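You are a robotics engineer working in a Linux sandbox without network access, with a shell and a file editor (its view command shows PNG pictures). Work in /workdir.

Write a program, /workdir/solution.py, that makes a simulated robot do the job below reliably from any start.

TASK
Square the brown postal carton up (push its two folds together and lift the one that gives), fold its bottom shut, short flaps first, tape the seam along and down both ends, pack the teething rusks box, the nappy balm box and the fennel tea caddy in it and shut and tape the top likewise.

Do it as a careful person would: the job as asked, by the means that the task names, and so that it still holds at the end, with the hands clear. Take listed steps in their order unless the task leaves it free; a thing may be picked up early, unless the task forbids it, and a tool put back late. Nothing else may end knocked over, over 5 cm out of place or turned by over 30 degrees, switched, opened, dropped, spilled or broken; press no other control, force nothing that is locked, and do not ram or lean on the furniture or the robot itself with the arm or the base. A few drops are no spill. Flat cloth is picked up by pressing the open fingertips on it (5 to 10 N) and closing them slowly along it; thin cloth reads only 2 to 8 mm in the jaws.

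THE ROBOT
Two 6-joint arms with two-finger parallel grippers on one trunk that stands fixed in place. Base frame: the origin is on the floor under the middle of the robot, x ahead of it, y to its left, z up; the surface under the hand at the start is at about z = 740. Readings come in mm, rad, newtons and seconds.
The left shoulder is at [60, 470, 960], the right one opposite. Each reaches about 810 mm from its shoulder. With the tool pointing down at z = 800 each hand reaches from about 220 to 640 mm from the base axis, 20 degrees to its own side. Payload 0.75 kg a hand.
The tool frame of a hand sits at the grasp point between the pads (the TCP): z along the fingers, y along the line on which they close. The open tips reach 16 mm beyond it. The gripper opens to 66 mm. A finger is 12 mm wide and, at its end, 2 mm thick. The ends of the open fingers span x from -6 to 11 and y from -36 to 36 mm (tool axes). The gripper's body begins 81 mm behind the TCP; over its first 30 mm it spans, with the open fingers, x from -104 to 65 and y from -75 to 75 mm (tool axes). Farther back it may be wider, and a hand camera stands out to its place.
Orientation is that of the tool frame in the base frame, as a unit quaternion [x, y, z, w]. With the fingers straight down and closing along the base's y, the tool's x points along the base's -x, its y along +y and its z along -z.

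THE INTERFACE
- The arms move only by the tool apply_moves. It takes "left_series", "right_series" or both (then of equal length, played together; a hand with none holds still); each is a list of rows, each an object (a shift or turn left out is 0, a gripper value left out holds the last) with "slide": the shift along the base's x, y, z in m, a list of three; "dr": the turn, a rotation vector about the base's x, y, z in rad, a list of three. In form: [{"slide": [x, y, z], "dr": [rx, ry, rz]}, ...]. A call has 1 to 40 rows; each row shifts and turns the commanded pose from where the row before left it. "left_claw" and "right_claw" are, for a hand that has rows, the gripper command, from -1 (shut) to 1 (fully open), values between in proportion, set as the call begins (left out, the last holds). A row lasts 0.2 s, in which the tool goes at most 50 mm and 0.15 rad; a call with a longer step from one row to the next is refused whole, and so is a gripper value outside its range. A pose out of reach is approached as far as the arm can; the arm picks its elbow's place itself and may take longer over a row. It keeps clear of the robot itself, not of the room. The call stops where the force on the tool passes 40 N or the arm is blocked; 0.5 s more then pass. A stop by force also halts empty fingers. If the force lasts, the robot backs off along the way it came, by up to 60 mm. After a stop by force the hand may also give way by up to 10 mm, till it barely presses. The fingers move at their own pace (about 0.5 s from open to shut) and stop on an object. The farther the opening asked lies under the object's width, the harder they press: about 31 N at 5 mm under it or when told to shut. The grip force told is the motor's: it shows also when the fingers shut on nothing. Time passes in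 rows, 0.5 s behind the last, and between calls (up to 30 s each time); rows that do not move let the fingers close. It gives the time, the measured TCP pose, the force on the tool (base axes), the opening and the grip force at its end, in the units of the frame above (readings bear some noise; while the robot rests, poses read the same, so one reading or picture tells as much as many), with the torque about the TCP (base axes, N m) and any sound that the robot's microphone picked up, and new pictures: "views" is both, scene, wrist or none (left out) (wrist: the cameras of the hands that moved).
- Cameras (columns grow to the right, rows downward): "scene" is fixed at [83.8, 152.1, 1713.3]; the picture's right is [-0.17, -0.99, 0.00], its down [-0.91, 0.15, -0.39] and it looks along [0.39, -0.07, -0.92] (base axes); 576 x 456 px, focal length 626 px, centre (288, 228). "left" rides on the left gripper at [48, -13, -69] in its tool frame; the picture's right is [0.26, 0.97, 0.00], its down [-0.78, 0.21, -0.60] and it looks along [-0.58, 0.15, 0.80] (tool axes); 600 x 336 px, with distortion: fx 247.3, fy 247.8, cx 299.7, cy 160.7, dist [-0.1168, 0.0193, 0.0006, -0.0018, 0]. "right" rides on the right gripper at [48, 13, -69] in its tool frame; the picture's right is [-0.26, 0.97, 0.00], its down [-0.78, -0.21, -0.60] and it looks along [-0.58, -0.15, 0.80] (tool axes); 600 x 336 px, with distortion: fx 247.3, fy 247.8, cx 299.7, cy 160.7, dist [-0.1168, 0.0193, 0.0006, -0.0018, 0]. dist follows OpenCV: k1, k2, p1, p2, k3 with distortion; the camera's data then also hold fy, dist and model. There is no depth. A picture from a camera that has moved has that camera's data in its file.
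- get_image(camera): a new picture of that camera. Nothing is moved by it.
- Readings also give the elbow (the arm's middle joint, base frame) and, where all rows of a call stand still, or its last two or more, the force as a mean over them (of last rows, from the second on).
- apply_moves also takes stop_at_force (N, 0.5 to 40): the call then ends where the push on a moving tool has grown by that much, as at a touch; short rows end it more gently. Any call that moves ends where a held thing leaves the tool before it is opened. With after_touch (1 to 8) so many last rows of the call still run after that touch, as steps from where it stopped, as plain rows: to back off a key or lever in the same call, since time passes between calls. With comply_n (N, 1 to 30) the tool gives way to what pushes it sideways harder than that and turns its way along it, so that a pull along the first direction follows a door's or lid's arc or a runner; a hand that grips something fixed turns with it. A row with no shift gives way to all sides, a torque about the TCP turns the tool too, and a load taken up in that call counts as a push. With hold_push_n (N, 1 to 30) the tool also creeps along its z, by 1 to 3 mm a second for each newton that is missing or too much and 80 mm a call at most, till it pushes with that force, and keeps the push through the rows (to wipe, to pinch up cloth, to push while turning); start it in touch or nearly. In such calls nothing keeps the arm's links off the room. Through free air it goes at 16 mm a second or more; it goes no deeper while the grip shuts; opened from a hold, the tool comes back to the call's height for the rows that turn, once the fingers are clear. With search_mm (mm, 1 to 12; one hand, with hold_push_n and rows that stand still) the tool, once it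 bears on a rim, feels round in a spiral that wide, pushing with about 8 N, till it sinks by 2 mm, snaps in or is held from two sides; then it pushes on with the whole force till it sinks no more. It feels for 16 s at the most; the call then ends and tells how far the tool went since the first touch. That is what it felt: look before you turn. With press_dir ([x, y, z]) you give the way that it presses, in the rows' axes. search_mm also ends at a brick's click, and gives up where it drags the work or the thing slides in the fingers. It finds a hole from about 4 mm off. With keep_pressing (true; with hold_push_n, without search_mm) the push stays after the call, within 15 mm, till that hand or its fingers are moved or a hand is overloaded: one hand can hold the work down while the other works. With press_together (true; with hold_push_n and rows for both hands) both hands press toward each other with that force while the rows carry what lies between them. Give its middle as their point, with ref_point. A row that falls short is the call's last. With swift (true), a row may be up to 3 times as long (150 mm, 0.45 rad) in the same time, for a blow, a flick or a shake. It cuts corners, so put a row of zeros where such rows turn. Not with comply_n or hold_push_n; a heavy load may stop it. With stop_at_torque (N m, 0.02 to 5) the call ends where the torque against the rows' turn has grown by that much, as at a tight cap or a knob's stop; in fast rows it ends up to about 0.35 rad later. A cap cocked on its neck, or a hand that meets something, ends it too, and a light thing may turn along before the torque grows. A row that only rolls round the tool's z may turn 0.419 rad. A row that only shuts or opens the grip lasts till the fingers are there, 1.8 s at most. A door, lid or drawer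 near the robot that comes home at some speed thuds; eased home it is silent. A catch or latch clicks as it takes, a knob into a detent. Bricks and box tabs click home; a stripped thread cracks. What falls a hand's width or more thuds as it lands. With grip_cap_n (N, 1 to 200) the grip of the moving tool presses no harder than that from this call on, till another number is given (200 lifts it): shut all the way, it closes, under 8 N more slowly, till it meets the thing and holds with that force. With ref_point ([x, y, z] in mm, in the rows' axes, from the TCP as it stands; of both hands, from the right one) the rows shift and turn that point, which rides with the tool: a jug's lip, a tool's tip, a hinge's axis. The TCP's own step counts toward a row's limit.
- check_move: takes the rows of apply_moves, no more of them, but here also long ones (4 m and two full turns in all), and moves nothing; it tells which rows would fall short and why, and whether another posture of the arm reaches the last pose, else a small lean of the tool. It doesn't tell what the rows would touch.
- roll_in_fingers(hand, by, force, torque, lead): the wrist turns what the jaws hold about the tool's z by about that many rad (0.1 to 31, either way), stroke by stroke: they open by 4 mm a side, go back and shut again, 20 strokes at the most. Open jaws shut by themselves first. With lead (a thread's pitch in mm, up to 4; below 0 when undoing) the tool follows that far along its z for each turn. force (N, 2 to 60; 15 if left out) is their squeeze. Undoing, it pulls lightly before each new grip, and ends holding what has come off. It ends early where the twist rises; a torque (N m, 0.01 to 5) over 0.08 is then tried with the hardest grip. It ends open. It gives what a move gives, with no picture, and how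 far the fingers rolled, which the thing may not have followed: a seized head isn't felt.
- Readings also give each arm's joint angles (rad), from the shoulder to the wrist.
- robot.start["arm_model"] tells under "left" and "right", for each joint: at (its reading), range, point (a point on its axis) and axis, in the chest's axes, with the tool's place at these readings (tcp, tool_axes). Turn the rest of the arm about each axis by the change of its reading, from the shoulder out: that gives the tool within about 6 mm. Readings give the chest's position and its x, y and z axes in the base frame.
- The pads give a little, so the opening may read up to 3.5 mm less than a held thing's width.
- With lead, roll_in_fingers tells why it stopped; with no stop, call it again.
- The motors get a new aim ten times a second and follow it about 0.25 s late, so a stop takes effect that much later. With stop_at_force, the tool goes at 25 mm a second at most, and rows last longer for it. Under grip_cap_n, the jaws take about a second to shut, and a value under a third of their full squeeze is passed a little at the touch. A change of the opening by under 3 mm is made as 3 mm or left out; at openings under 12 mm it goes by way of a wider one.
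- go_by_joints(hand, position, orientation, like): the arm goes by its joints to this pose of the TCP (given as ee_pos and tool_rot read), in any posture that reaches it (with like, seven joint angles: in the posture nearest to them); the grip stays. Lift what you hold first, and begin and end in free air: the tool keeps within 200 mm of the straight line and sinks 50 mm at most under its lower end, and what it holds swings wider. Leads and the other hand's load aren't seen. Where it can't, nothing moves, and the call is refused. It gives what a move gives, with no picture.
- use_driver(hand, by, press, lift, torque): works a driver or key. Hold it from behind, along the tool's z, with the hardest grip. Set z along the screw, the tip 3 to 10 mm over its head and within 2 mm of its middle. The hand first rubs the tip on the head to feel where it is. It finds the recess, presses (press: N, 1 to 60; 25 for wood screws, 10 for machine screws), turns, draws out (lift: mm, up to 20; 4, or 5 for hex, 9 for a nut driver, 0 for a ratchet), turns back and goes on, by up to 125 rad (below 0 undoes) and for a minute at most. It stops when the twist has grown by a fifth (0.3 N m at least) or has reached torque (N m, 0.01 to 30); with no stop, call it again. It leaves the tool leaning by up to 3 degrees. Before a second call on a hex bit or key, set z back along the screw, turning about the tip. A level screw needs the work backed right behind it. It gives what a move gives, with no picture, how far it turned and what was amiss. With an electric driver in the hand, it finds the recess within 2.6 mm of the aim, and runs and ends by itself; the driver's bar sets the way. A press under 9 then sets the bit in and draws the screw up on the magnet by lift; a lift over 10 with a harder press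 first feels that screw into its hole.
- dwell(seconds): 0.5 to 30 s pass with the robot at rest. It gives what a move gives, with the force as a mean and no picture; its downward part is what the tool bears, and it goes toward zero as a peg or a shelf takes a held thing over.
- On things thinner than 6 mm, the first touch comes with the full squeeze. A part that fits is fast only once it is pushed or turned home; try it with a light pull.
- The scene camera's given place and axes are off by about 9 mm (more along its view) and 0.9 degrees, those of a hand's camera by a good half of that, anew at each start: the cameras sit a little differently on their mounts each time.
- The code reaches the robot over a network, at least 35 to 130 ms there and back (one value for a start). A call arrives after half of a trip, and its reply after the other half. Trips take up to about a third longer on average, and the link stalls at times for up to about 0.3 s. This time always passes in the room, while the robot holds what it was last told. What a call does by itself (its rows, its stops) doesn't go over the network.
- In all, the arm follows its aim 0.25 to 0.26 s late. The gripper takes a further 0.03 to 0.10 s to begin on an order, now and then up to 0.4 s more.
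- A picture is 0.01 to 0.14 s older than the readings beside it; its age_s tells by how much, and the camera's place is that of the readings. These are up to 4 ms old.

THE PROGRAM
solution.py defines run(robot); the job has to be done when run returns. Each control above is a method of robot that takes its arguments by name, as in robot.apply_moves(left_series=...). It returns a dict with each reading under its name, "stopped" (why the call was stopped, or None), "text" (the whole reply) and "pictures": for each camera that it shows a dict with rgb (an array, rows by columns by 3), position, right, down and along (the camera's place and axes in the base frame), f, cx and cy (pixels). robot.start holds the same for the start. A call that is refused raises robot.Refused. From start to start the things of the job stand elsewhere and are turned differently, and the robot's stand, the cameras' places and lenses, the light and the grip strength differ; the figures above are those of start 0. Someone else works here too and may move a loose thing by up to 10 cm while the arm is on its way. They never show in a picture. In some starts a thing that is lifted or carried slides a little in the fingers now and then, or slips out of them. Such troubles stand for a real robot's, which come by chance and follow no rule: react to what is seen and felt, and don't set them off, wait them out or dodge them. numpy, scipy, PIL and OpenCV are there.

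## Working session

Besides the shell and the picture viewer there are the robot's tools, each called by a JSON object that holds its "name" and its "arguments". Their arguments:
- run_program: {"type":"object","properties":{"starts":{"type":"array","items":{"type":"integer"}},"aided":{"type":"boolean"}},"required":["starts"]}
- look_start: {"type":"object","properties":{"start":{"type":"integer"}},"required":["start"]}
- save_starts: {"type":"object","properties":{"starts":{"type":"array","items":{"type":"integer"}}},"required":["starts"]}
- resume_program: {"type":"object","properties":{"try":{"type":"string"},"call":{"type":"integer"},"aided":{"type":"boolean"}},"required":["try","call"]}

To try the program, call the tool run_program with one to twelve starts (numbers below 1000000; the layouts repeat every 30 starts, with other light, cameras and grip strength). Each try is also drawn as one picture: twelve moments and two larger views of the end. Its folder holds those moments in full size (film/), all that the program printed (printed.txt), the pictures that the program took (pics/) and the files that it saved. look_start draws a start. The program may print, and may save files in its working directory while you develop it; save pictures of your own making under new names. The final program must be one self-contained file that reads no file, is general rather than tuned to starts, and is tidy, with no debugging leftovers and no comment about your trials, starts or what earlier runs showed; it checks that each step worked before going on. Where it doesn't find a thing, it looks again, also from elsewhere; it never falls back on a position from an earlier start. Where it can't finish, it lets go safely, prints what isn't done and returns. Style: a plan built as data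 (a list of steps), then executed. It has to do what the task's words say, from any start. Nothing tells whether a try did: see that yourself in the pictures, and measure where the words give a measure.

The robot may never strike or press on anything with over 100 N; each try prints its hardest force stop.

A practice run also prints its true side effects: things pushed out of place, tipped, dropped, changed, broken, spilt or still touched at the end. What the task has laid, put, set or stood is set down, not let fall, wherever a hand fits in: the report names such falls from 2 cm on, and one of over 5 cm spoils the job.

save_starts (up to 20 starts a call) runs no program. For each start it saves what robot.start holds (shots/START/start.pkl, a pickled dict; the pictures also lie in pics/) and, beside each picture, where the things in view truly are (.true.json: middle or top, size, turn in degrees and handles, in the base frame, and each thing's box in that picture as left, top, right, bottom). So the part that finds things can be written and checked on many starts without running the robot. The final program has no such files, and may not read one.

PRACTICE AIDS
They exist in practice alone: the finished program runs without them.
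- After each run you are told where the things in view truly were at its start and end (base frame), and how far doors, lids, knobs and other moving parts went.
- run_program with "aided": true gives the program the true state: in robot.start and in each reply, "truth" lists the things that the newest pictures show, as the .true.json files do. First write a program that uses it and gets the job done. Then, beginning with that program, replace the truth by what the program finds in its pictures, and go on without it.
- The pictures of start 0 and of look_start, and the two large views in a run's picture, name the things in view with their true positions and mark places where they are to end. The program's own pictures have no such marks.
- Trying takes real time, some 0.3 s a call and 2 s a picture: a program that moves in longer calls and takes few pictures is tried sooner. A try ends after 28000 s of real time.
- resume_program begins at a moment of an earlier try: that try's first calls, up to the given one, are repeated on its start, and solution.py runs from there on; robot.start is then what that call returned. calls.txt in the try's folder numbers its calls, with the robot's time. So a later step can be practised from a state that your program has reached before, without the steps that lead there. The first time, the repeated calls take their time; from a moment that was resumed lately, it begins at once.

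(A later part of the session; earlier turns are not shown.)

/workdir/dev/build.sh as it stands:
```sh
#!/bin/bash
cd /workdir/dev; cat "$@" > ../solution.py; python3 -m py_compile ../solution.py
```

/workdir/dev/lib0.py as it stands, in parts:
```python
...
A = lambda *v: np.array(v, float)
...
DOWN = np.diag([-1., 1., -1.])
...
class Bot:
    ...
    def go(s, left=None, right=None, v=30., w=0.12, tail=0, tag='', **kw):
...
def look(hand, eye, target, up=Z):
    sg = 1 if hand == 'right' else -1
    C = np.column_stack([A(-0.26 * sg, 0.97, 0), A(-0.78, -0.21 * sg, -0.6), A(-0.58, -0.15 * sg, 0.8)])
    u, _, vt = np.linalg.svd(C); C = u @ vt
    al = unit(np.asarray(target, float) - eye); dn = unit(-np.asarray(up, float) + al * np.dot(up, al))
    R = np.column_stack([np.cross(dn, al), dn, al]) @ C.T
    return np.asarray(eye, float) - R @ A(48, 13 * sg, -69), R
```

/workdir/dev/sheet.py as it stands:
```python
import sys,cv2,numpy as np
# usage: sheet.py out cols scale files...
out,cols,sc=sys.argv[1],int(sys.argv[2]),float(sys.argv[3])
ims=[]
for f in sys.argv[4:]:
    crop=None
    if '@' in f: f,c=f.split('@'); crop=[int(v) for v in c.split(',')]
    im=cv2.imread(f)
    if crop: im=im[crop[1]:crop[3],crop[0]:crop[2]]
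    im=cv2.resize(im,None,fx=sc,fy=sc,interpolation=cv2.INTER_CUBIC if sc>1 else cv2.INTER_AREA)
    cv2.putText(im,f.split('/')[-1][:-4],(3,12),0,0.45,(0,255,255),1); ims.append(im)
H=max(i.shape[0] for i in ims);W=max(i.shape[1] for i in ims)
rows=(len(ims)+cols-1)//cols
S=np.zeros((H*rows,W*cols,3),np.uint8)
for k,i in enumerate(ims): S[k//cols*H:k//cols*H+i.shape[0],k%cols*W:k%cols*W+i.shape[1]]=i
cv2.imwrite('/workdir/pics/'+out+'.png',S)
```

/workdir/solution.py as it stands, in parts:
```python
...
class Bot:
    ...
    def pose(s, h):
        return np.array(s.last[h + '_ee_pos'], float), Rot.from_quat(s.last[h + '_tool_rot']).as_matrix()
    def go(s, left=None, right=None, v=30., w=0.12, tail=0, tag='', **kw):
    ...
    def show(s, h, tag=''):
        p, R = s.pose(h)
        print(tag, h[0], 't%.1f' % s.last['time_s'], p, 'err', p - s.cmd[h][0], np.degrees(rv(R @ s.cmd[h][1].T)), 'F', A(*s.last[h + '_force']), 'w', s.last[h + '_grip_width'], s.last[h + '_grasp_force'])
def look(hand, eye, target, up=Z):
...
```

View /workdir/pics/a.png

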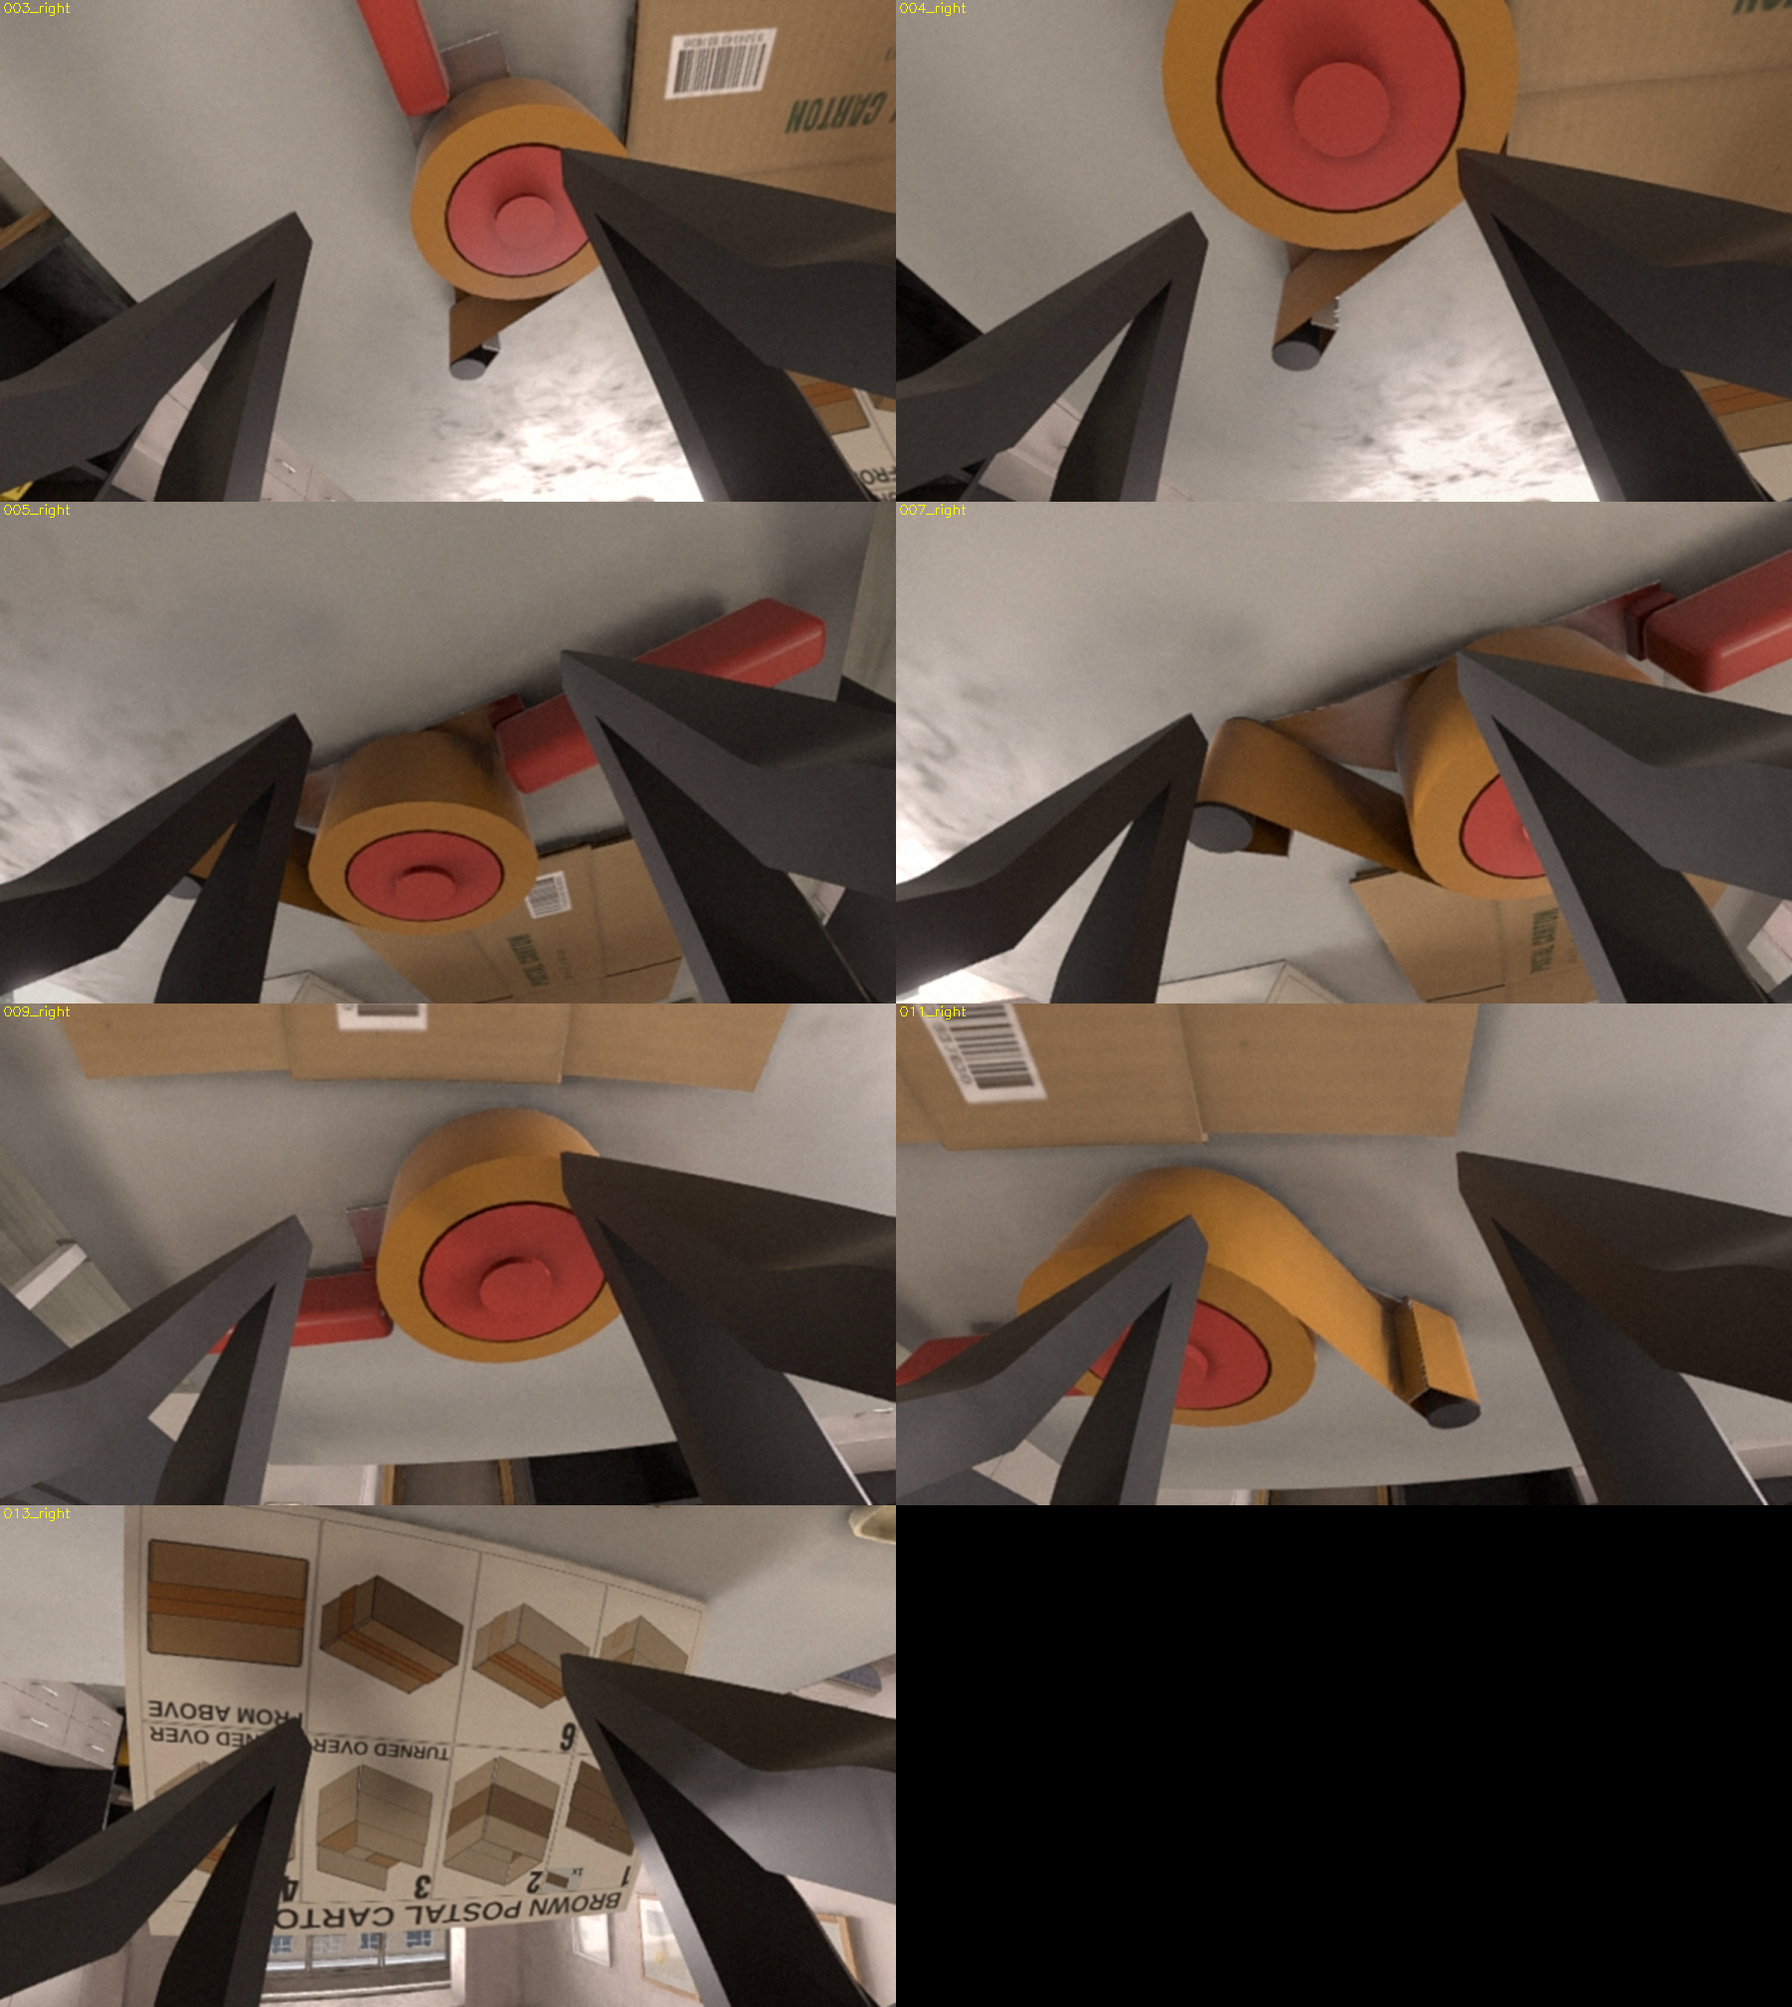

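View /workdir/runs/003_start0/film.png

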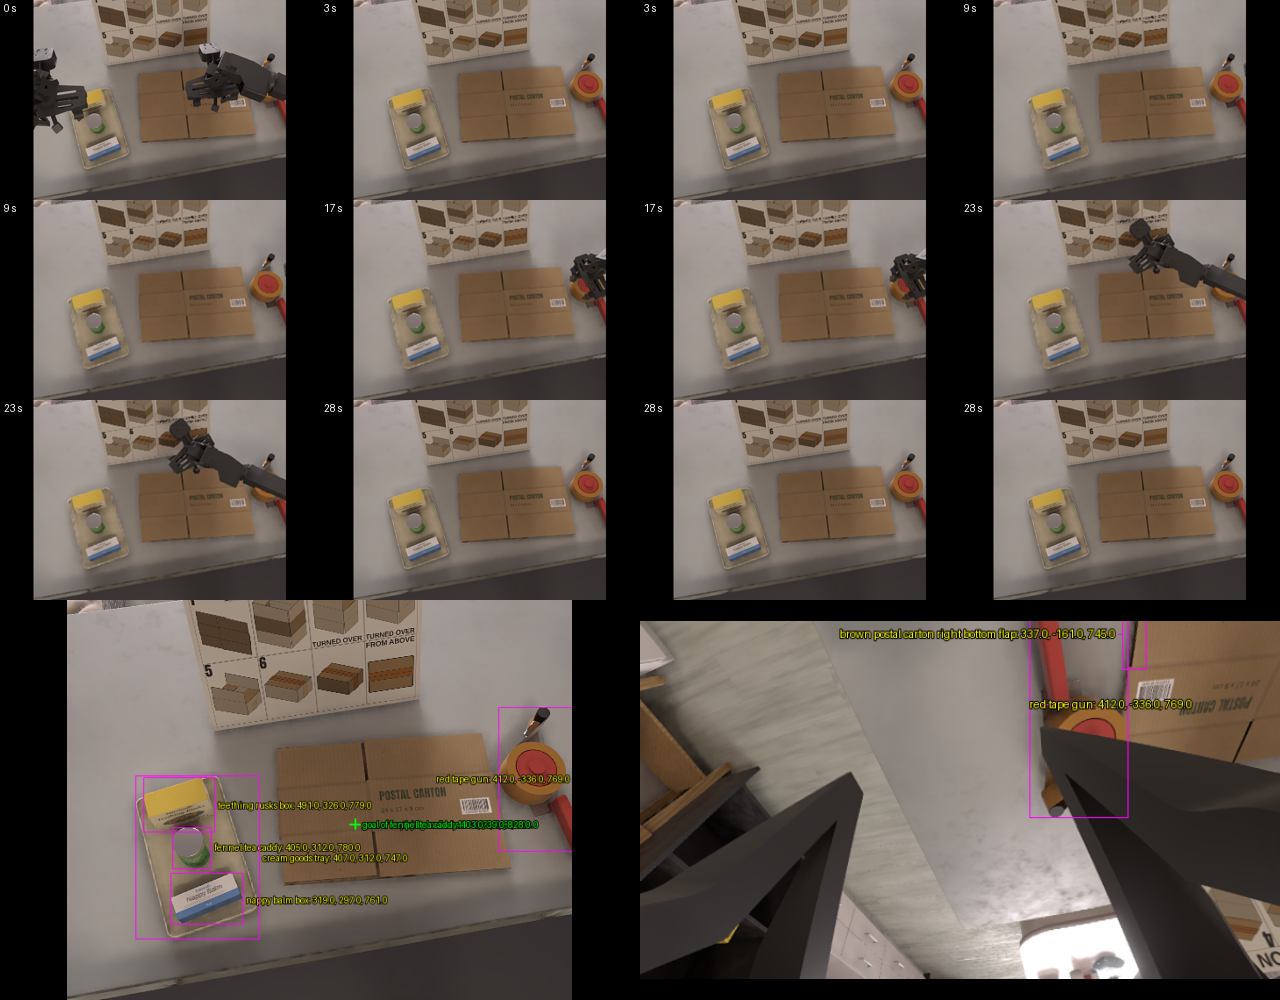

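```bash
cd /workdir/dev; cat > e1.py <<'EOF'
def run(robot):
    b = Bot(robot)
    r = b.go(left=([300, 480, 1050], DOWN), right=([330, -330, 950], DOWN))
    def view(eye, tgt, up):
        p, R = look('right', A(*eye), A(*tgt), up=A(*up))
        b.go(right=([p[0], p[1], 920], R))
        b.go(right=(p, R), views='wrist', tail=2)
        b.go(right=([p[0], p[1], 920], R))
    view([420, -350, 1000], [420, -350, 740], [0, 1, 0])
    view([550, -365, 900], [550, -365, 740], [0, 1, 0])
    view([545, -365, 865], [545, -365, 740], [0, 1, 0])
    view([400, -365, 900], [400, -365, 740], [0, 1, 0])
    view([330, -365, 900], [330, -365, 740], [0, 1, 0])
    view([545, -350, 865], [545, -350, 740], [0, -1, 0])
    view([540, -290, 850], [545, -330, 740], [0, 1, 0])
    r = b.go(right=([300, -480, 1050], DOWN))
EOF
./build.sh lib0.py e1.py
```

```text
(no output)
```

{"name": "run_program", "arguments": {"starts": [0]}}

```text
start 0: the program ran to its end; ended at 44 s after 23 calls; force stops 0; side effects: none; picture: runs/004_start0/film.png
truly, at the start (base frame, mm): brown postal carton middle [447.0, 34.0, 742.0], turned -96.0 degrees; teething rusks box middle [491.0, 326.0, 779.0], turned -80.0 degrees; brown postal carton inside top [403.0, 39.0, 828.0], turned -96.0 degrees; nappy balm box middle [319.0, 297.0, 761.0], turned -76.0 degrees; fennel tea caddy middle [405.0, 312.0, 780.0], turned -80.0 degrees; brown postal carton back bottom flap middle [337.0, -125.0, 752.0], turned to 0.0 degrees (shut 90.0, open 0.0); brown postal carton front bottom flap middle [354.0, 44.0, 742.0], turned to 0.0 degrees (shut 90.0, open 0.0); brown postal carton back wall middle [430.0, -135.0, 752.0], turned to 178.0 degrees (shut 90.0, open 0.0); brown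 postal carton left bottom flap middle [361.0, 78.0, 749.0], turned to 0.0 degrees (shut 90.0, open 0.0); brown postal carton left wall middle [451.0, 69.0, 749.0], turned to 2.0 degrees (shut 90.0, open 0.0); brown postal carton back top flap middle [524.0, -144.0, 752.0], turned to 0.0 degrees (shut 90.0, open 0.0); brown postal carton front top flap middle [541.0, 25.0, 742.0], turned to 0.0 degrees (shut 90.0, open 0.0); brown postal carton left top flap middle [540.0, 61.0, 749.0], turned to 0.0 degrees (shut 90.0, open 0.0); cream goods tray middle [407.0, 312.0, 747.0], turned -80.0 degrees; red tape gun middle [412.0, -336.0, 769.0], turned 5.0 degrees; postal carton leaflet middle [751.0, 47.0, 873.0], turned -89.0 degrees
truly, at the end (base frame, mm): brown postal carton middle [447.0, 34.0, 742.0], turned -96.0 degrees; teething rusks box middle [491.0, 326.0, 779.0], turned -80.0 degrees; brown postal carton inside top [403.0, 39.0, 828.0], turned -96.0 degrees; nappy balm box middle [319.0, 297.0, 761.0], turned -76.0 degrees; fennel tea caddy middle [405.0, 312.0, 780.0], turned -80.0 degrees; red tape gun middle [404.0, -345.0, 769.0], turned 3.0 degrees; brown postal carton right top flap middle [516.0, -178.0, 745.0], turned to -0.0 degrees (shut 90.0, open 0.0); brown postal carton back top flap middle [524.0, -144.0, 752.0], turned to 0.0 degrees (shut 90.0, open 0.0); brown postal carton back wall middle [430.0, -135.0, 752.0], turned to 178.0 degrees (shut 90.0, open 0.0); brown postal carton back bottom flap middle [337.0, -125.0, 752.0], turned to 0.0 degrees (shut 90.0, open 0.0); cream goods tray middle [407.0, 312.0, 747.0], turned -80.0 degrees; brown postal carton front top flap middle [541.0, 25.0, 742.0], turned to 0.0 degrees (shut 90.0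, open 0.0); brown postal carton left top flap middle [540.0, 61.0, 749.0], turned to 0.0 degrees (shut 90.0, open 0.0); postal carton leaflet middle [751.0, 47.0, 873.0], turned -89.0 degrees; brown postal carton left wall middle [451.0, 69.0, 749.0], turned to 2.0 degrees (shut 90.0, open 0.0)
truly, parts that move: brown postal carton back bottom flap turns from 90 (shut) to 0 (open) degrees: 0 at the start, 0 to 0 on the way, 0 at the end; brown postal carton front bottom flap turns from 90 (shut) to 0 (open) degrees: 0 at the start, 0 to 0 on the way, 0 at the end; brown postal carton back wall turns from 90 (shut) to 0 (open) degrees: 178 at the start, 178 to 178 on the way, 178 at the end; brown postal carton left bottom flap turns from 90 (shut) to 0 (open) degrees: 0 at the start, 0 to 0 on the way, 0 at the end; brown postal carton left wall turns from 90 (shut) to 0 (open) degrees: 2 at the start, 2 to 2 on the way, 2 at the end; brown postal carton back top flap turns from 90 (shut) to 0 (open) degrees: 0 at the start, 0 to 0 on the way, 0 at the end; brown postal carton front top flap turns from 90 (shut) to 0 (open) degrees: 0 at the start, 0 to 0 on the way, 0 at the end; brown postal carton left top flap turns from 90 (shut) to 0 (open) degrees: 0 at the start, 0 to 0 on the way, 0 at the end
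 l t2.6 [ 301.5  479.4 1051.2] err [ 1.5 -0.6  1.2] [-0.2  0.3  0.2] F [6.7 0.3 2.4] w 66.0 0.1
 r t2.6 [ 330.1 -329.8  955.5] err [0.1 0.2 5.5] [ 0.5  0.3 -0.2] F [8.5 4.2 0.4] w 66.0 0.2
 r t5.5 [ 419.3 -349.8  928.4] err [-0.3 -1.2  8.4] [-0.7 -1.   0.2] F [ 0.4 -0.6  3.7] w 66.0 0.1
 r t6.7 [ 419.9 -349.4  923.7] err [ 0.3 -0.8  8.7] [-0.6 -0.8 -0.3] F [ 0.7 -0.5  3.8] w 66.0 0.1
 r t7.5 [ 418.8 -349.3  923.9] err [-0.8 -0.7  3.9] [-0.5 -0.4 -0.3] F [ 0.1  0.2 -1.4] w 66.0 0.0
 r t9.0 [ 545.4 -364.1  923.5] err [-4.2 -0.5  3.5] [-0.5 -0.1 -0.2] F [-11.4   1.2  -0.3] w 66.0 0.1
 r t10.8 [ 549.5 -364.3  821.9] err [-0.1 -0.7  6.9] [-0.7 -0.6 -0.2] F [ 2.3 -0.5  3.5] w 66.0 0.0
 r t12.2 [ 545.8 -363.7  908.6] err [ -3.8  -0.1 -11.4] [-0.4  1.5 -0.6] F [ 1.6  0.9 -5.1] w 66.0 0.1
 r t12.9 [ 543.7 -363.9  912.8] err [-0.9 -0.3 -7.2] [-0.5  1.2 -0.6] F [14.7 -0.9 -2.4] w 66.0 0.0
 r t14.9 [ 541.6 -365.2  785.9] err [-3.  -1.6  5.9] [-0.5 -0.4 -0.3] F [-0.8 -0.5  3.1] w 66.0 0.1
 r t16.4 [ 540.4 -365.   909.5] err [ -4.2  -1.4 -10.5] [-0.4  1.5 -0.6] F [ 1.3 -0.2 -5. ] w 66.0 0.1
 r t18.0 [ 399.3 -362.3  922.8] err [-0.3  1.3  2.8] [-0.6  0.4 -0.3] F [ 9.2 -0.3 -1.6] w 66.0 0.1
 r t19.9 [ 399.8 -361.8  823.7] err [0.2 1.8 8.7] [-0.5 -0.7 -0.4] F [ 1.8 -0.6  3.1] w 66.0 0.1
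 r t21.2 [ 395.5 -361.7  918.3] err [-4.1  1.9 -1.7] [-0.4  0.8 -0.5] F [ 0.3 -0.1 -5.7] w 66.0 0.1
 r t22.4 [ 331.5 -363.2  926.4] err [1.9 0.4 6.4] [-0.6  0.1 -0.3] F [ 8.  -0.6 -1.7] w 66.0 0.0
 r t24.1 [ 331.2 -363.   825.2] err [ 1.6  0.6 10.2] [-0.6 -0.8 -0.3] F [ 1.5 -0.8  3.3] w 66.0 0.0
 r t25.5 [ 326.3 -363.4  923.1] err [-3.3  0.2  3.1] [-0.5  0.6 -0.5] F [ 0.1  1.1 -5.4] w 66.0 0.0
 r t31.5 [ 545.4 -351.2  911.3] err [ 0.   0.2 -8.7] [-0.3  3.4 -1.1] F [15.7  8.3 -1.2] w 66.0 0.0
 r t33.4 [ 544.9 -350.6  786.1] err [-0.5  0.8  6.1] [ 0.5  1.7 -0.6] F [1.5 2.5 1.8] w 66.0 0.0
 r t35.0 [ 542.6 -351.8  906.6] err [ -2.8  -0.4 -13.4] [-0.6  3.6 -0.8] F [ 1.1  0.7 -5.3] w 66.0 0.1
 r t38.8 [ 542.6 -330.3  913.1] err [ -0.7 -12.6  -6.9] [ -1.4 -13.2 -75.7] F [11.5  5.2 -2.1] w 66.0 0.0
 r t41.0 [ 543.2 -329.6  776.8] err [ -0.1 -11.9   7.1] [  0.5 -13.9 -76.1] F [-1.3  0.2  5.1] w 66.0 0.1
 r t42.7 [ 539.4 -332.   909.2] err [ -3.9 -14.3 -10.8] [ -1.8 -12.9 -75.6] F [ 0.6  1.2 -6.5] w 66.0 0.1
 r t43.5 [ 539.1 -333.5  915.1] err [ 239.1  146.5 -134.9] [  31.8  -18.  -145.3] F [11.9  4.9 -2. ] w 66.0 0.2
```

```bash
cd /workdir/runs/004_start0; ls pics/*right.png; python3 /workdir/dev/sheet.py a 2 1.5 $(ls pics/*right.png | tail -7 | head -6)
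```

```text
pics/000_right.png
pics/004_right.png
pics/007_right.png
pics/011_right.png
pics/015_right.png
pics/019_right.png
pics/023_right.png
pics/027_right.png
```

View /workdir/pics/a.png

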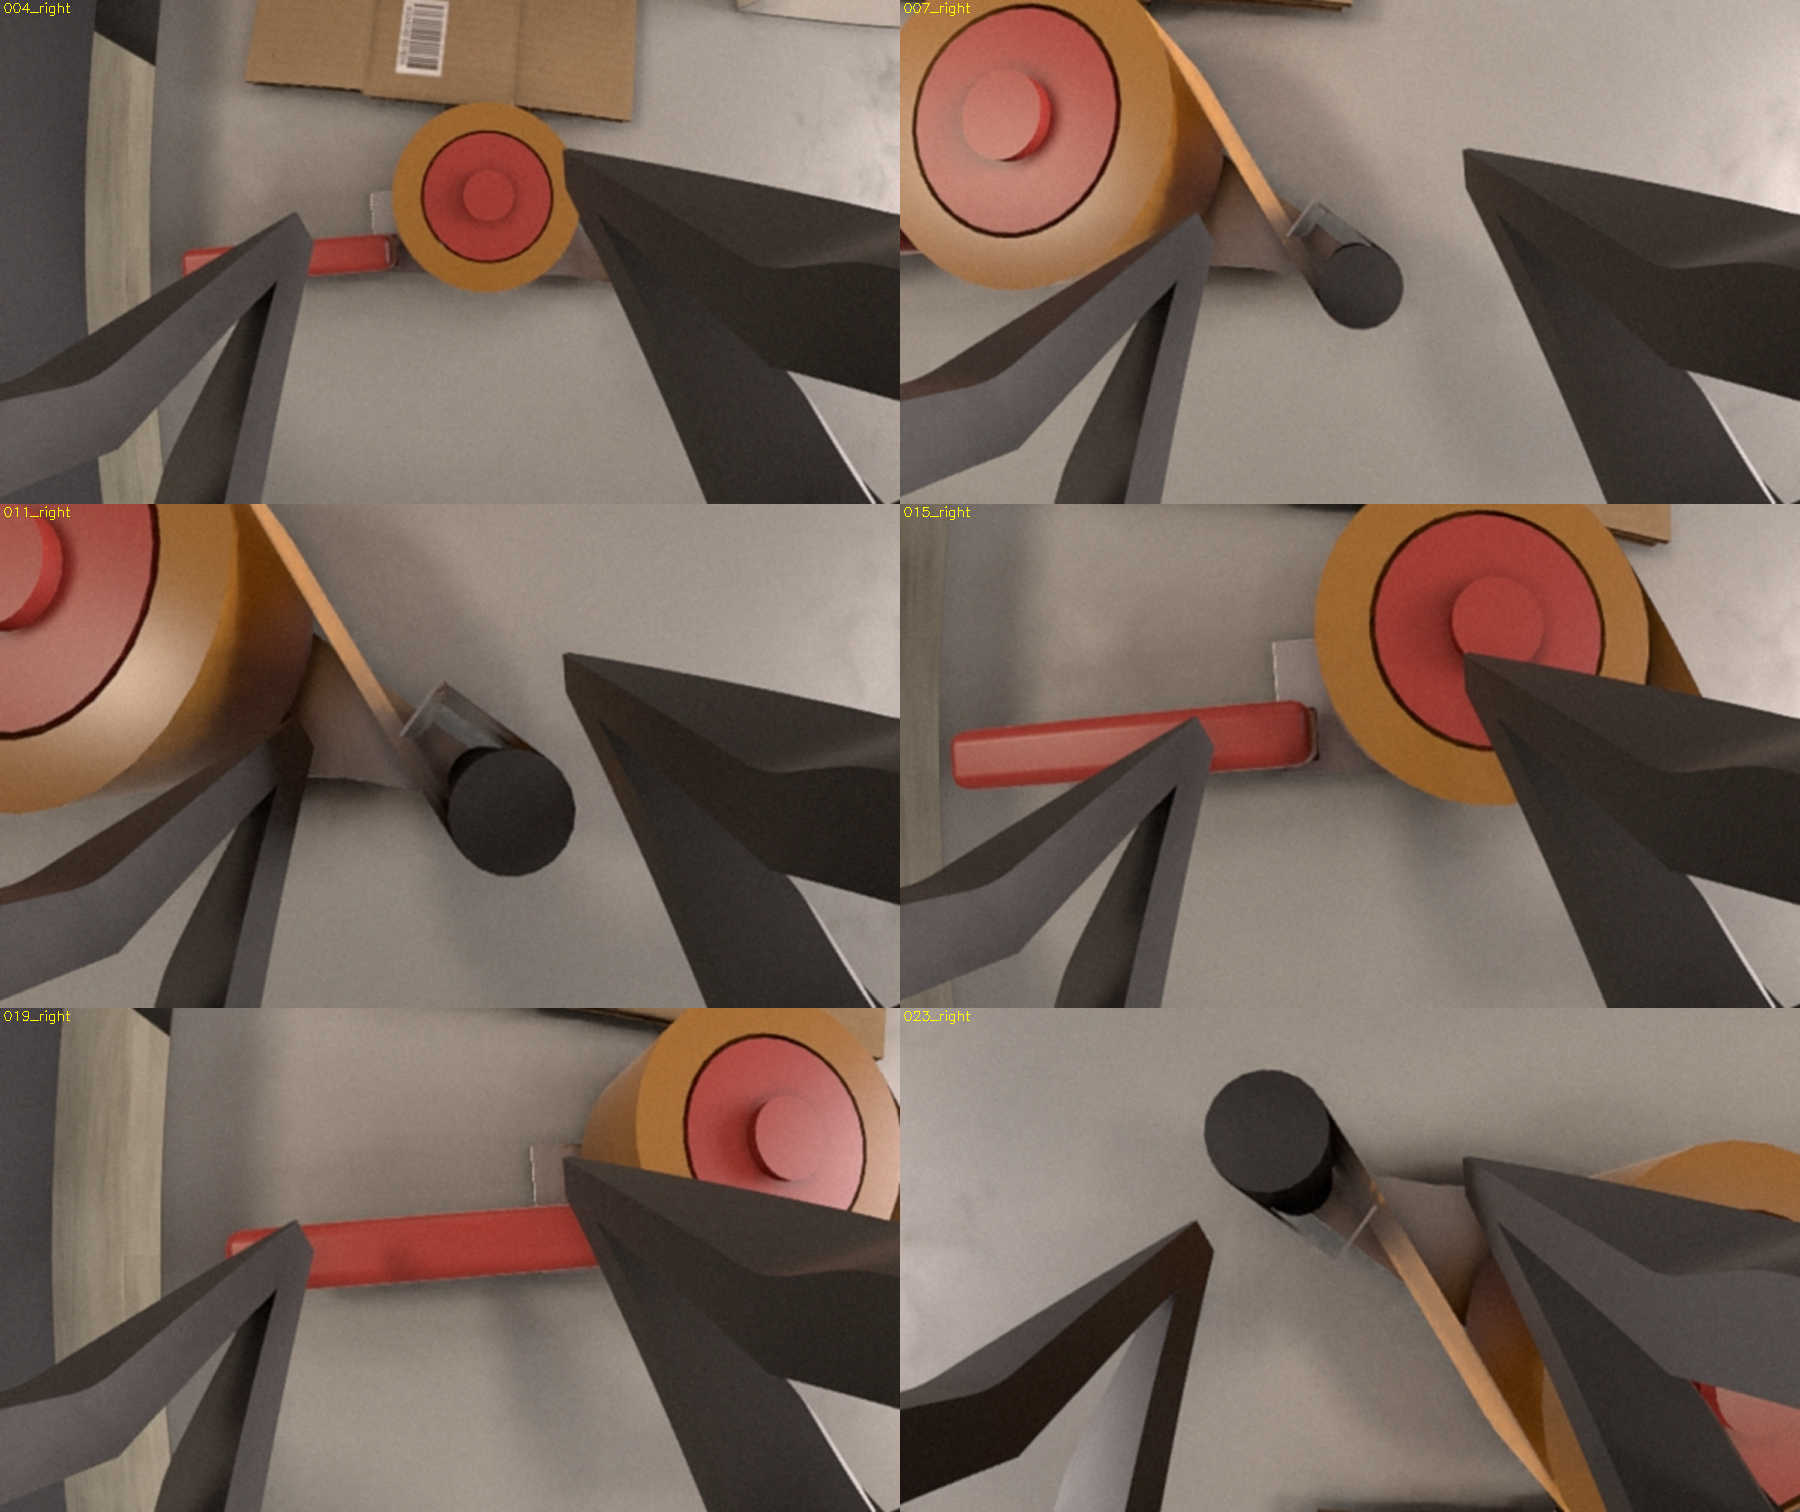

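```bash
cd /workdir/dev; cat > lib0.py <<'EOF'
import numpy as np, cv2, json, time, pickle
from scipy.spatial.transform import Rotation as Rot
np.set_printoptions(precision=1, suppress=True, linewidth=200)
A = lambda *v: np.array(v, float)
def unit(v):
    v = np.asarray(v, float); return v / np.linalg.norm(v)
def rot(axis, deg): return Rot.from_rotvec(unit(axis) * np.radians(deg)).as_matrix()
X, Y, Z = np.eye(3)
DOWN = np.diag([-1., 1., -1.])
def frame(z, y):
    z = unit(z); y = unit(np.asarray(y, float) - z * np.dot(y, z)); return np.column_stack([np.cross(y, z), y, z])
def framex(z, x):
    z = unit(z); x = unit(np.asarray(x, float) - z * np.dot(x, z)); return np.column_stack([x, np.cross(z, x), z])
def rv(R): return Rot.from_matrix(R).as_rotvec()
def RV(v): return Rot.from_rotvec(v).as_matrix()
def Ry(a): c, s = np.cos(a), np.sin(a); return np.array([[c, 0, s], [0, 1, 0], [-s, 0, c]])
def Rz(a): c, s = np.cos(a), np.sin(a); return np.array([[c, -s, 0], [s, c, 0], [0, 0, 1]])
sind = lambda a: np.sin(np.radians(a)); cosd = lambda a: np.cos(np.radians(a))
SG = {'left': -1, 'right': 1}
LIM = np.array([[-3.05, 3.05], [-1.81, 1.22], [0.035, 3.1], [-3.05, 3.05], [-1.83, 2.19], [-3.05, 3.05]])
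def fk(h, q, full=False):
    s = SG[h]; S = A(60, -470 * s, 960); R1 = Rz(s * q[0])
    E = S + R1 @ Ry(q[1]) @ A(59.55, 0, 300); R3 = R1 @ Ry(q[1] + q[2]); W = E + R3 @ A(0, 0, 300)
    R4 = R3 @ Rz(s * q[3]); R = R4 @ Ry(q[4]) @ Rz(s * q[5]); p = W + R @ A(0, 0, 199.7)
    if not full: return p, R
    ax = [s * Z, R1[:, 1], R1[:, 1], s * R3[:, 2], R4[:, 1], s * R[:, 2]]; pt = [S, S, E, W, W, W]
    J = np.array([np.r_[np.cross(a, p - o) / 1000, a] for a, o in zip(ax, pt)]).T
    return p, R, J, E, W
def ik(h, p, R, near=None):
    s = SG[h]; d = np.asarray(p) - R @ A(0, 0, 199.7) - A(60, -470 * s, 960)
    q1 = np.arctan2(d[1], d[0]); r = np.hypot(d[0], d[1]); D = np.hypot(r, d[2]); a, b = 305.85, 300.
    c = (D * D - a * a - b * b) / (2 * a * b)
    if abs(c) > 1: return None
    e = np.arccos(c); t = np.arctan2(r, d[2]) - np.arctan2(b * np.sin(e), a + b * c)
    q2 = t - 0.196; q3 = e + 0.196
    M = (Rz(q1) @ Ry(q2 + q3)).T @ R
    q5 = np.arccos(np.clip(M[2, 2], -1, 1)); q4 = np.arctan2(M[1, 2], M[0, 2]); q6 = np.arctan2(M[2, 1], -M[2, 0])
    sols = [A(s * q1, q2, q3, s * q4, q5, s * q6), A(s * q1, q2, q3, s * (q4 + np.pi), -q5, s * (q6 + np.pi))]
    ref = np.zeros(6) if near is None else near
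    for q in sols: q[[3, 5]] = ref[[3, 5]] + (q[[3, 5]] - ref[[3, 5]] + np.pi) % (2 * np.pi) - np.pi
    return min(sols, key=lambda q: np.abs(q - ref)[3:].sum())
LOG = []
def log(*a):
    with open('log.txt', 'a') as f: print(*a, file=f)
class Bot:
    def __init__(s, robot):
        s.r = robot; s.last = robot.start; s.n = 0
        s.cmd = {h: s.pose(h) for h in ('left', 'right')}
    def pose(s, h):
        return np.array(s.last[h + '_ee_pos'], float), Rot.from_quat(s.last[h + '_tool_rot']).as_matrix()
    def q(s, h): return np.delete(A(*s.last[h + '_joint angles']), 2)
    def go(s, left=None, right=None, v=30., w=0.12, tail=0, tag='', **kw):
        T = {h: t for h, t in (('left', left), ('right', right)) if t is not None}
        T = {h: (t if isinstance(t, list) else [t]) for h, t in T.items()}
        rows = {h: [] for h in T}; cm = {h: [] for h in T}
        for k in range(max(len(t) for t in T.values())):
            d = {}; P0 = dict(s.cmd)
            for h in T:
                p0, R0 = s.cmd[h]
                p1, R1 = T[h][min(k, len(T[h]) - 1)]
                p1 = p0 if p1 is None else np.array(p1, float); R1 = R0 if R1 is None else R1
                d[h] = (p1 - p0, rv(R1 @ R0.T)); s.cmd[h] = (p1, R1)
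            n = int(np.ceil(max(max(np.linalg.norm(a) / v, np.linalg.norm(b) / w, 1) for a, b in d.values())))
            for h in T:
                rows[h] += [{'slide': list(d[h][0] / n / 1000), 'dr': list(d[h][1] / n)}] * n
                cm[h] += [(P0[h][0] + d[h][0] * i / n, RV(d[h][1] * i / n) @ P0[h][1]) for i in range(1, n + 1)]
        for h in T:
            rows[h] += [{'slide': [0, 0, 0]}] * tail
            q = s.q(h)
            for p, R in cm[h]:
                q1 = ik(h, p, R, q)
                if q1 is None: log('!! reach', tag, h, p); break
                if (q1 < LIM[:, 0]).any() or (q1 > LIM[:, 1]).any() or np.abs(q1 - q).max() > 0.5: log('!! joints', tag, h, p, np.degrees(q), np.degrees(q1)); break
                q = q1
        n = len(rows[h]); views = kw.pop('views', None)
        for i in range(0, n, 40):
            k2 = dict(kw)
            if views and i + 40 >= n: k2['views'] = views
            s.last = s.r.apply_moves(**{h + '_series': rows[h][i:i + 40] for h in T}, **k2); s.n += 1
            if s.last['stopped']: log('STOP', s.last['stopped']); break
        for k in s.last:
            if not any(w in k for w in ('left', 'right', 'chest', 'text', 'time_s', 'stopped', 'truth', 'pictures')) or 'short' in k: log('  >>', k, s.last[k])
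        for h in T: s.show(h, tag)
        return s.last
    def jump(s, h, p, R, q=None, tag=''):
        q = ik(h, p, R, q)
        s.last = s.r.go_by_joints(hand=h, position=list(map(float, p)), orientation=list(Rot.from_matrix(R).as_quat()), like=list(np.insert(q, 2, 0))); s.n += 1
        s.cmd[h] = (np.array(p, float), R); s.show(h, tag)
    def show(s, h, tag=''):
        p, R = s.pose(h)
        log(s.n, tag, h[0], p, 'e', p - s.cmd[h][0], np.degrees(rv(R @ s.cmd[h][1].T)), 'F', A(*s.last[h + '_force']), 'w', s.last[h + '_grip_width'], s.last[h + '_grasp_force'], 'q', np.degrees(s.q(h)).round().astype(int))
        with open('data.jsonl', 'a') as f: f.write(json.dumps(dict(h=h, tag=tag, p=list(p), R=R.tolist(), cp=list(s.cmd[h][0]), cR=s.cmd[h][1].tolist(), q=list(s.q(h)), F=s.last[h + '_force'], T=s.last[h + '_ft_torque'])) + '\n')
    def truth(s): return {t['name'].replace('brown postal carton', 'c'): t for t in s.last['truth']}
    def state(s):
        T = s.truth(); c = T['c']
        log('    carton', c['centre'], c['yaw'], c['tilt'], {''.join(w[0] for w in k.split()[1:]): t['now'] for k, t in T.items() if 'now' in t})
def look(hand, eye, target, up=Z):
    sg = 1 if hand == 'right' else -1
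    C = np.column_stack([A(-0.26 * sg, 0.97, 0), A(-0.78, -0.21 * sg, -0.6), A(-0.58, -0.15 * sg, 0.8)])
    u, _, vt = np.linalg.svd(C); C = u @ vt
    al = unit(np.asarray(target, float) - eye); dn = unit(-np.asarray(up, float) + al * np.dot(up, al))
    R = np.column_stack([np.cross(dn, al), dn, al]) @ C.T
    return np.asarray(eye, float) - R @ A(48, 13 * sg, -69), R
def tip(p, R): return np.asarray(p, float) - R @ A(0, 0, 16), R
EOF
python3 - <<'EOF'
exec(open('/workdir/dev/lib0.py').read())
for i in range(3):
    s=pickle.load(open(f'/workdir/shots/{i}/start.pkl','rb'))
    for h in SG:
        q=np.delete(A(*s[h+'_joint angles']),2); p,R=fk(h,q); Rm=Rot.from_quat(s[h+'_tool_rot']).as_matrix()
        print(p-s[h+'_ee_pos'],np.degrees(rv(R@Rm.T)), np.degrees(ik(h,A(*s[h+'_ee_pos']),Rm)-q))
EOF
cat > e2.py <<'EOF'
def run(robot):
    b = Bot(robot)
    b.go(left=([330, 350, 1000], DOWN), right=([330, -330, 950], DOWN), views='scene', left_claw=-1, right_claw=-1)
    c = b.truth()['c']; C = A(*c['centre'][:2], 740); u = A(cosd(c['yaw']), sind(c['yaw']), 0); v = np.cross(Z, u)
    # drag the carton a little to the left
    Rl = framex(-Z + 0.3 * u, -u)
    b.go(left=tip(C - 60 * u + 60 * Z, Rl)); b.go(left=tip(C - 60 * u - 5 * Z, Rl), v=10, tail=2)
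    b.go(left=tip(C - 85 * u - 5 * Z, Rl), v=5); b.go(left=tip(C - 85 * u + 100 * Z, Rl), views='scene'); b.state()
    c = b.truth()['c']; C = A(*c['centre'][:2], 740); u = A(cosd(c['yaw']), sind(c['yaw']), 0); v = np.cross(Z, u)
    Rl = framex(-Z * cosd(25) + u * sind(25), -u); Rr = framex(-Z * cosd(15) - u * sind(15), u)
    L = C - 120 * u; H = C + 120 * u
    b.go(left=tip(L - 22 * u + 60 * Z, Rl), right=tip(H + 190 * u + 60 * Z, Rr), left_claw=0.3, right_claw=0.3)
    b.go(left=tip(L - 22 * u - 5 * Z, Rl), right=tip(H + 190 * u - 5 * Z, Rr), v=8, tail=2, views='both')
    b.go(left=tip(L + 0 * u - 2 * Z, Rl), right=tip(H + 168 * u - 2 * Z, Rr), v=4, tail=2, views='both'); b.state()
    for th in [5, 10, 20, 35, 50, 70, 90]:
        P = H + 170 * (u * cosd(th) + Z * sind(th))
        b.go(right=tip(P - 3 * u - min(th, 25) * 0.8 * Z, Rr), v=6, views='scene' if th not in (10, 50) else 'both', tag=str(th)); b.state()
    b.go(right=tip(P + 120 * u - 10 * Z, Rr), v=6, views='both'); b.state()
    b.go(right=(None, None), tail=20, views='scene'); b.state()
EOF
./build.sh lib0.py e2.py
```

```text
[0.1 0.3 0.5] [-0.1 -0.   0.1] [ 0.1  0.   0.1 -0.  -0.   0. ]
[ 0.1 -0.1 -0.3] [-0.   0.1 -0. ] [ 0.  -0.1  0.  -0.1 -0.1  0. ]
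[0.  0.1 0.2] [ 0.1  0.1 -0.1] [ 0.  -0.1  0.1 -0.  -0.1  0.1]
[-0.4  0.3  0.2] [0.1 0.2 0.1] [ 0.  -0.   0.1 -0.2 -0.1  0.1]
[ 0.  -0.2  0.4] [-0.1 -0.1  0. ] [ 0.   0.   0.  -0.1  0.  -0. ]
[0.  0.2 0.9] [0.1 0.1 0.1] [ 0.  -0.   0.2 -0.1 -0.1  0.1]
```

{"name": "run_program", "arguments": {"starts": [0], "aided": true}}

```text
start 0: the program ran to its end; ended at 42 s after 17 calls; force stops 0; side effects: parcel is still touched; picture: runs/005_start0/film.png
truly, at the start (base frame, mm): brown postal carton middle [447.0, 34.0, 742.0], turned -96.0 degrees; teething rusks box middle [491.0, 326.0, 779.0], turned -80.0 degrees; brown postal carton inside top [403.0, 39.0, 828.0], turned -96.0 degrees; nappy balm box middle [319.0, 297.0, 761.0], turned -76.0 degrees; fennel tea caddy middle [405.0, 312.0, 780.0], turned -80.0 degrees; brown postal carton back bottom flap middle [337.0, -125.0, 752.0], turned to 0.0 degrees (shut 90.0, open 0.0); brown postal carton front bottom flap middle [354.0, 44.0, 742.0], turned to 0.0 degrees (shut 90.0, open 0.0); brown postal carton back wall middle [430.0, -135.0, 752.0], turned to 178.0 degrees (shut 90.0, open 0.0); brown postal carton left bottom flap middle [361.0, 78.0, 749.0], turned to 0.0 degrees (shut 90.0, open 0.0); brown postal carton left wall middle [451.0, 69.0, 749.0], turned to 2.0 degrees (shut 90.0, open 0.0); brown postal carton back top flap middle [524.0, -144.0, 752.0], turned to 0.0 degrees (shut 90.0, open 0.0); brown postal carton front top flap middle [541.0, 25.0, 742.0], turned to 0.0 degrees (shut 90.0, open 0.0); brown postal carton left top flap middle [540.0, 61.0, 749.0], turned to 0.0 degrees (shut 90.0, open 0.0); cream goods tray middle [407.0, 312.0, 747.0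], turned -80.0 degrees; red tape gun middle [412.0, -336.0, 769.0], turned 5.0 degrees; postal carton leaflet middle [751.0, 47.0, 873.0], turned -89.0 degrees
truly, at the end (base frame, mm): brown postal carton middle [449.0, 64.0, 745.0], turned -94.0 degrees; teething rusks box middle [491.0, 326.0, 779.0], turned -80.0 degrees; brown postal carton inside top [404.0, 64.0, 832.0], turned -94.0 degrees; nappy balm box middle [319.0, 297.0, 761.0], turned -76.0 degrees; fennel tea caddy middle [405.0, 312.0, 780.0], turned -80.0 degrees; brown postal carton left wall middle [452.0, 98.0, 753.0], turned to 2.0 degrees (shut 90.0, open 0.0); brown postal carton left top flap middle [541.0, 92.0, 753.0], turned to 0.1 degrees (shut 90.0, open 0.0); cream goods tray middle [407.0, 312.0, 747.0], turned -80.0 degrees; brown postal carton left bottom flap middle [362.0, 105.0, 753.0], turned to 0.1 degrees (shut 90.0, open 0.0); brown postal carton front top flap middle [543.0, 57.0, 745.0], turned to -0.0 degrees (shut 90.0, open 0.0); brown postal carton front bottom flap middle [355.0, 70.0, 745.0], turned to -0.0 degrees (shut 90.0, open 0.0); brown postal carton right wall middle [435.0, -141.0, 742.0], turned to 2.0 degrees (shut 90.0, open 0.0); brown postal carton back wall middle [437.0, -106.0, 750.0], turned to 178.0 degrees (shut 90.0, open 0.0); brown postal carton back bottom flap middle [343.0, -99.0, 750.0], turned to 0.2 degrees (shut 90.0, open 0.0); brown postal carton right top flap middle [524.0, -147.0, 742.0], turned to -0.0 degrees (shut 90.0, open 0.0); brown postal carton back top flap middle [531.0, -113.0, 750.0], turned to 0.2 degrees (shut 90.0, open 0.0)
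truly, parts that move: brown postal carton back bottom flap turns from 90 (shut) to 0 (open) degrees: 0 at the start, 0 to 0.2 on the way, 0.2 at the end; brown postal carton front bottom flap turns from 90 (shut) to 0 (open) degrees: 0 at the start, 0 to 0.1 on the way, -0 at the end; brown postal carton back wall turns from 90 (shut) to 0 (open) degrees: 178 at the start, 178 to 178 on the way, 178 at the end; brown postal carton left bottom flap turns from 90 (shut) to 0 (open) degrees: 0 at the start, 0 to 0.1 on the way, 0.1 at the end; brown postal carton left wall turns from 90 (shut) to 0 (open) degrees: 2 at the start, 2 to 2 on the way, 2 at the end; brown postal carton back top flap turns from 90 (shut) to 0 (open) degrees: 0 at the start, 0 to 0.2 on the way, 0.2 at the end; brown postal carton front top flap turns from 90 (shut) to 0 (open) degrees: 0 at the start, 0 to 0.1 on the way, -0 at the end; brown postal carton left top flap turns from 90 (shut) to 0 (open) degrees: 0 at the start, 0 to 0.1 on the way, 0.1 at the end
```

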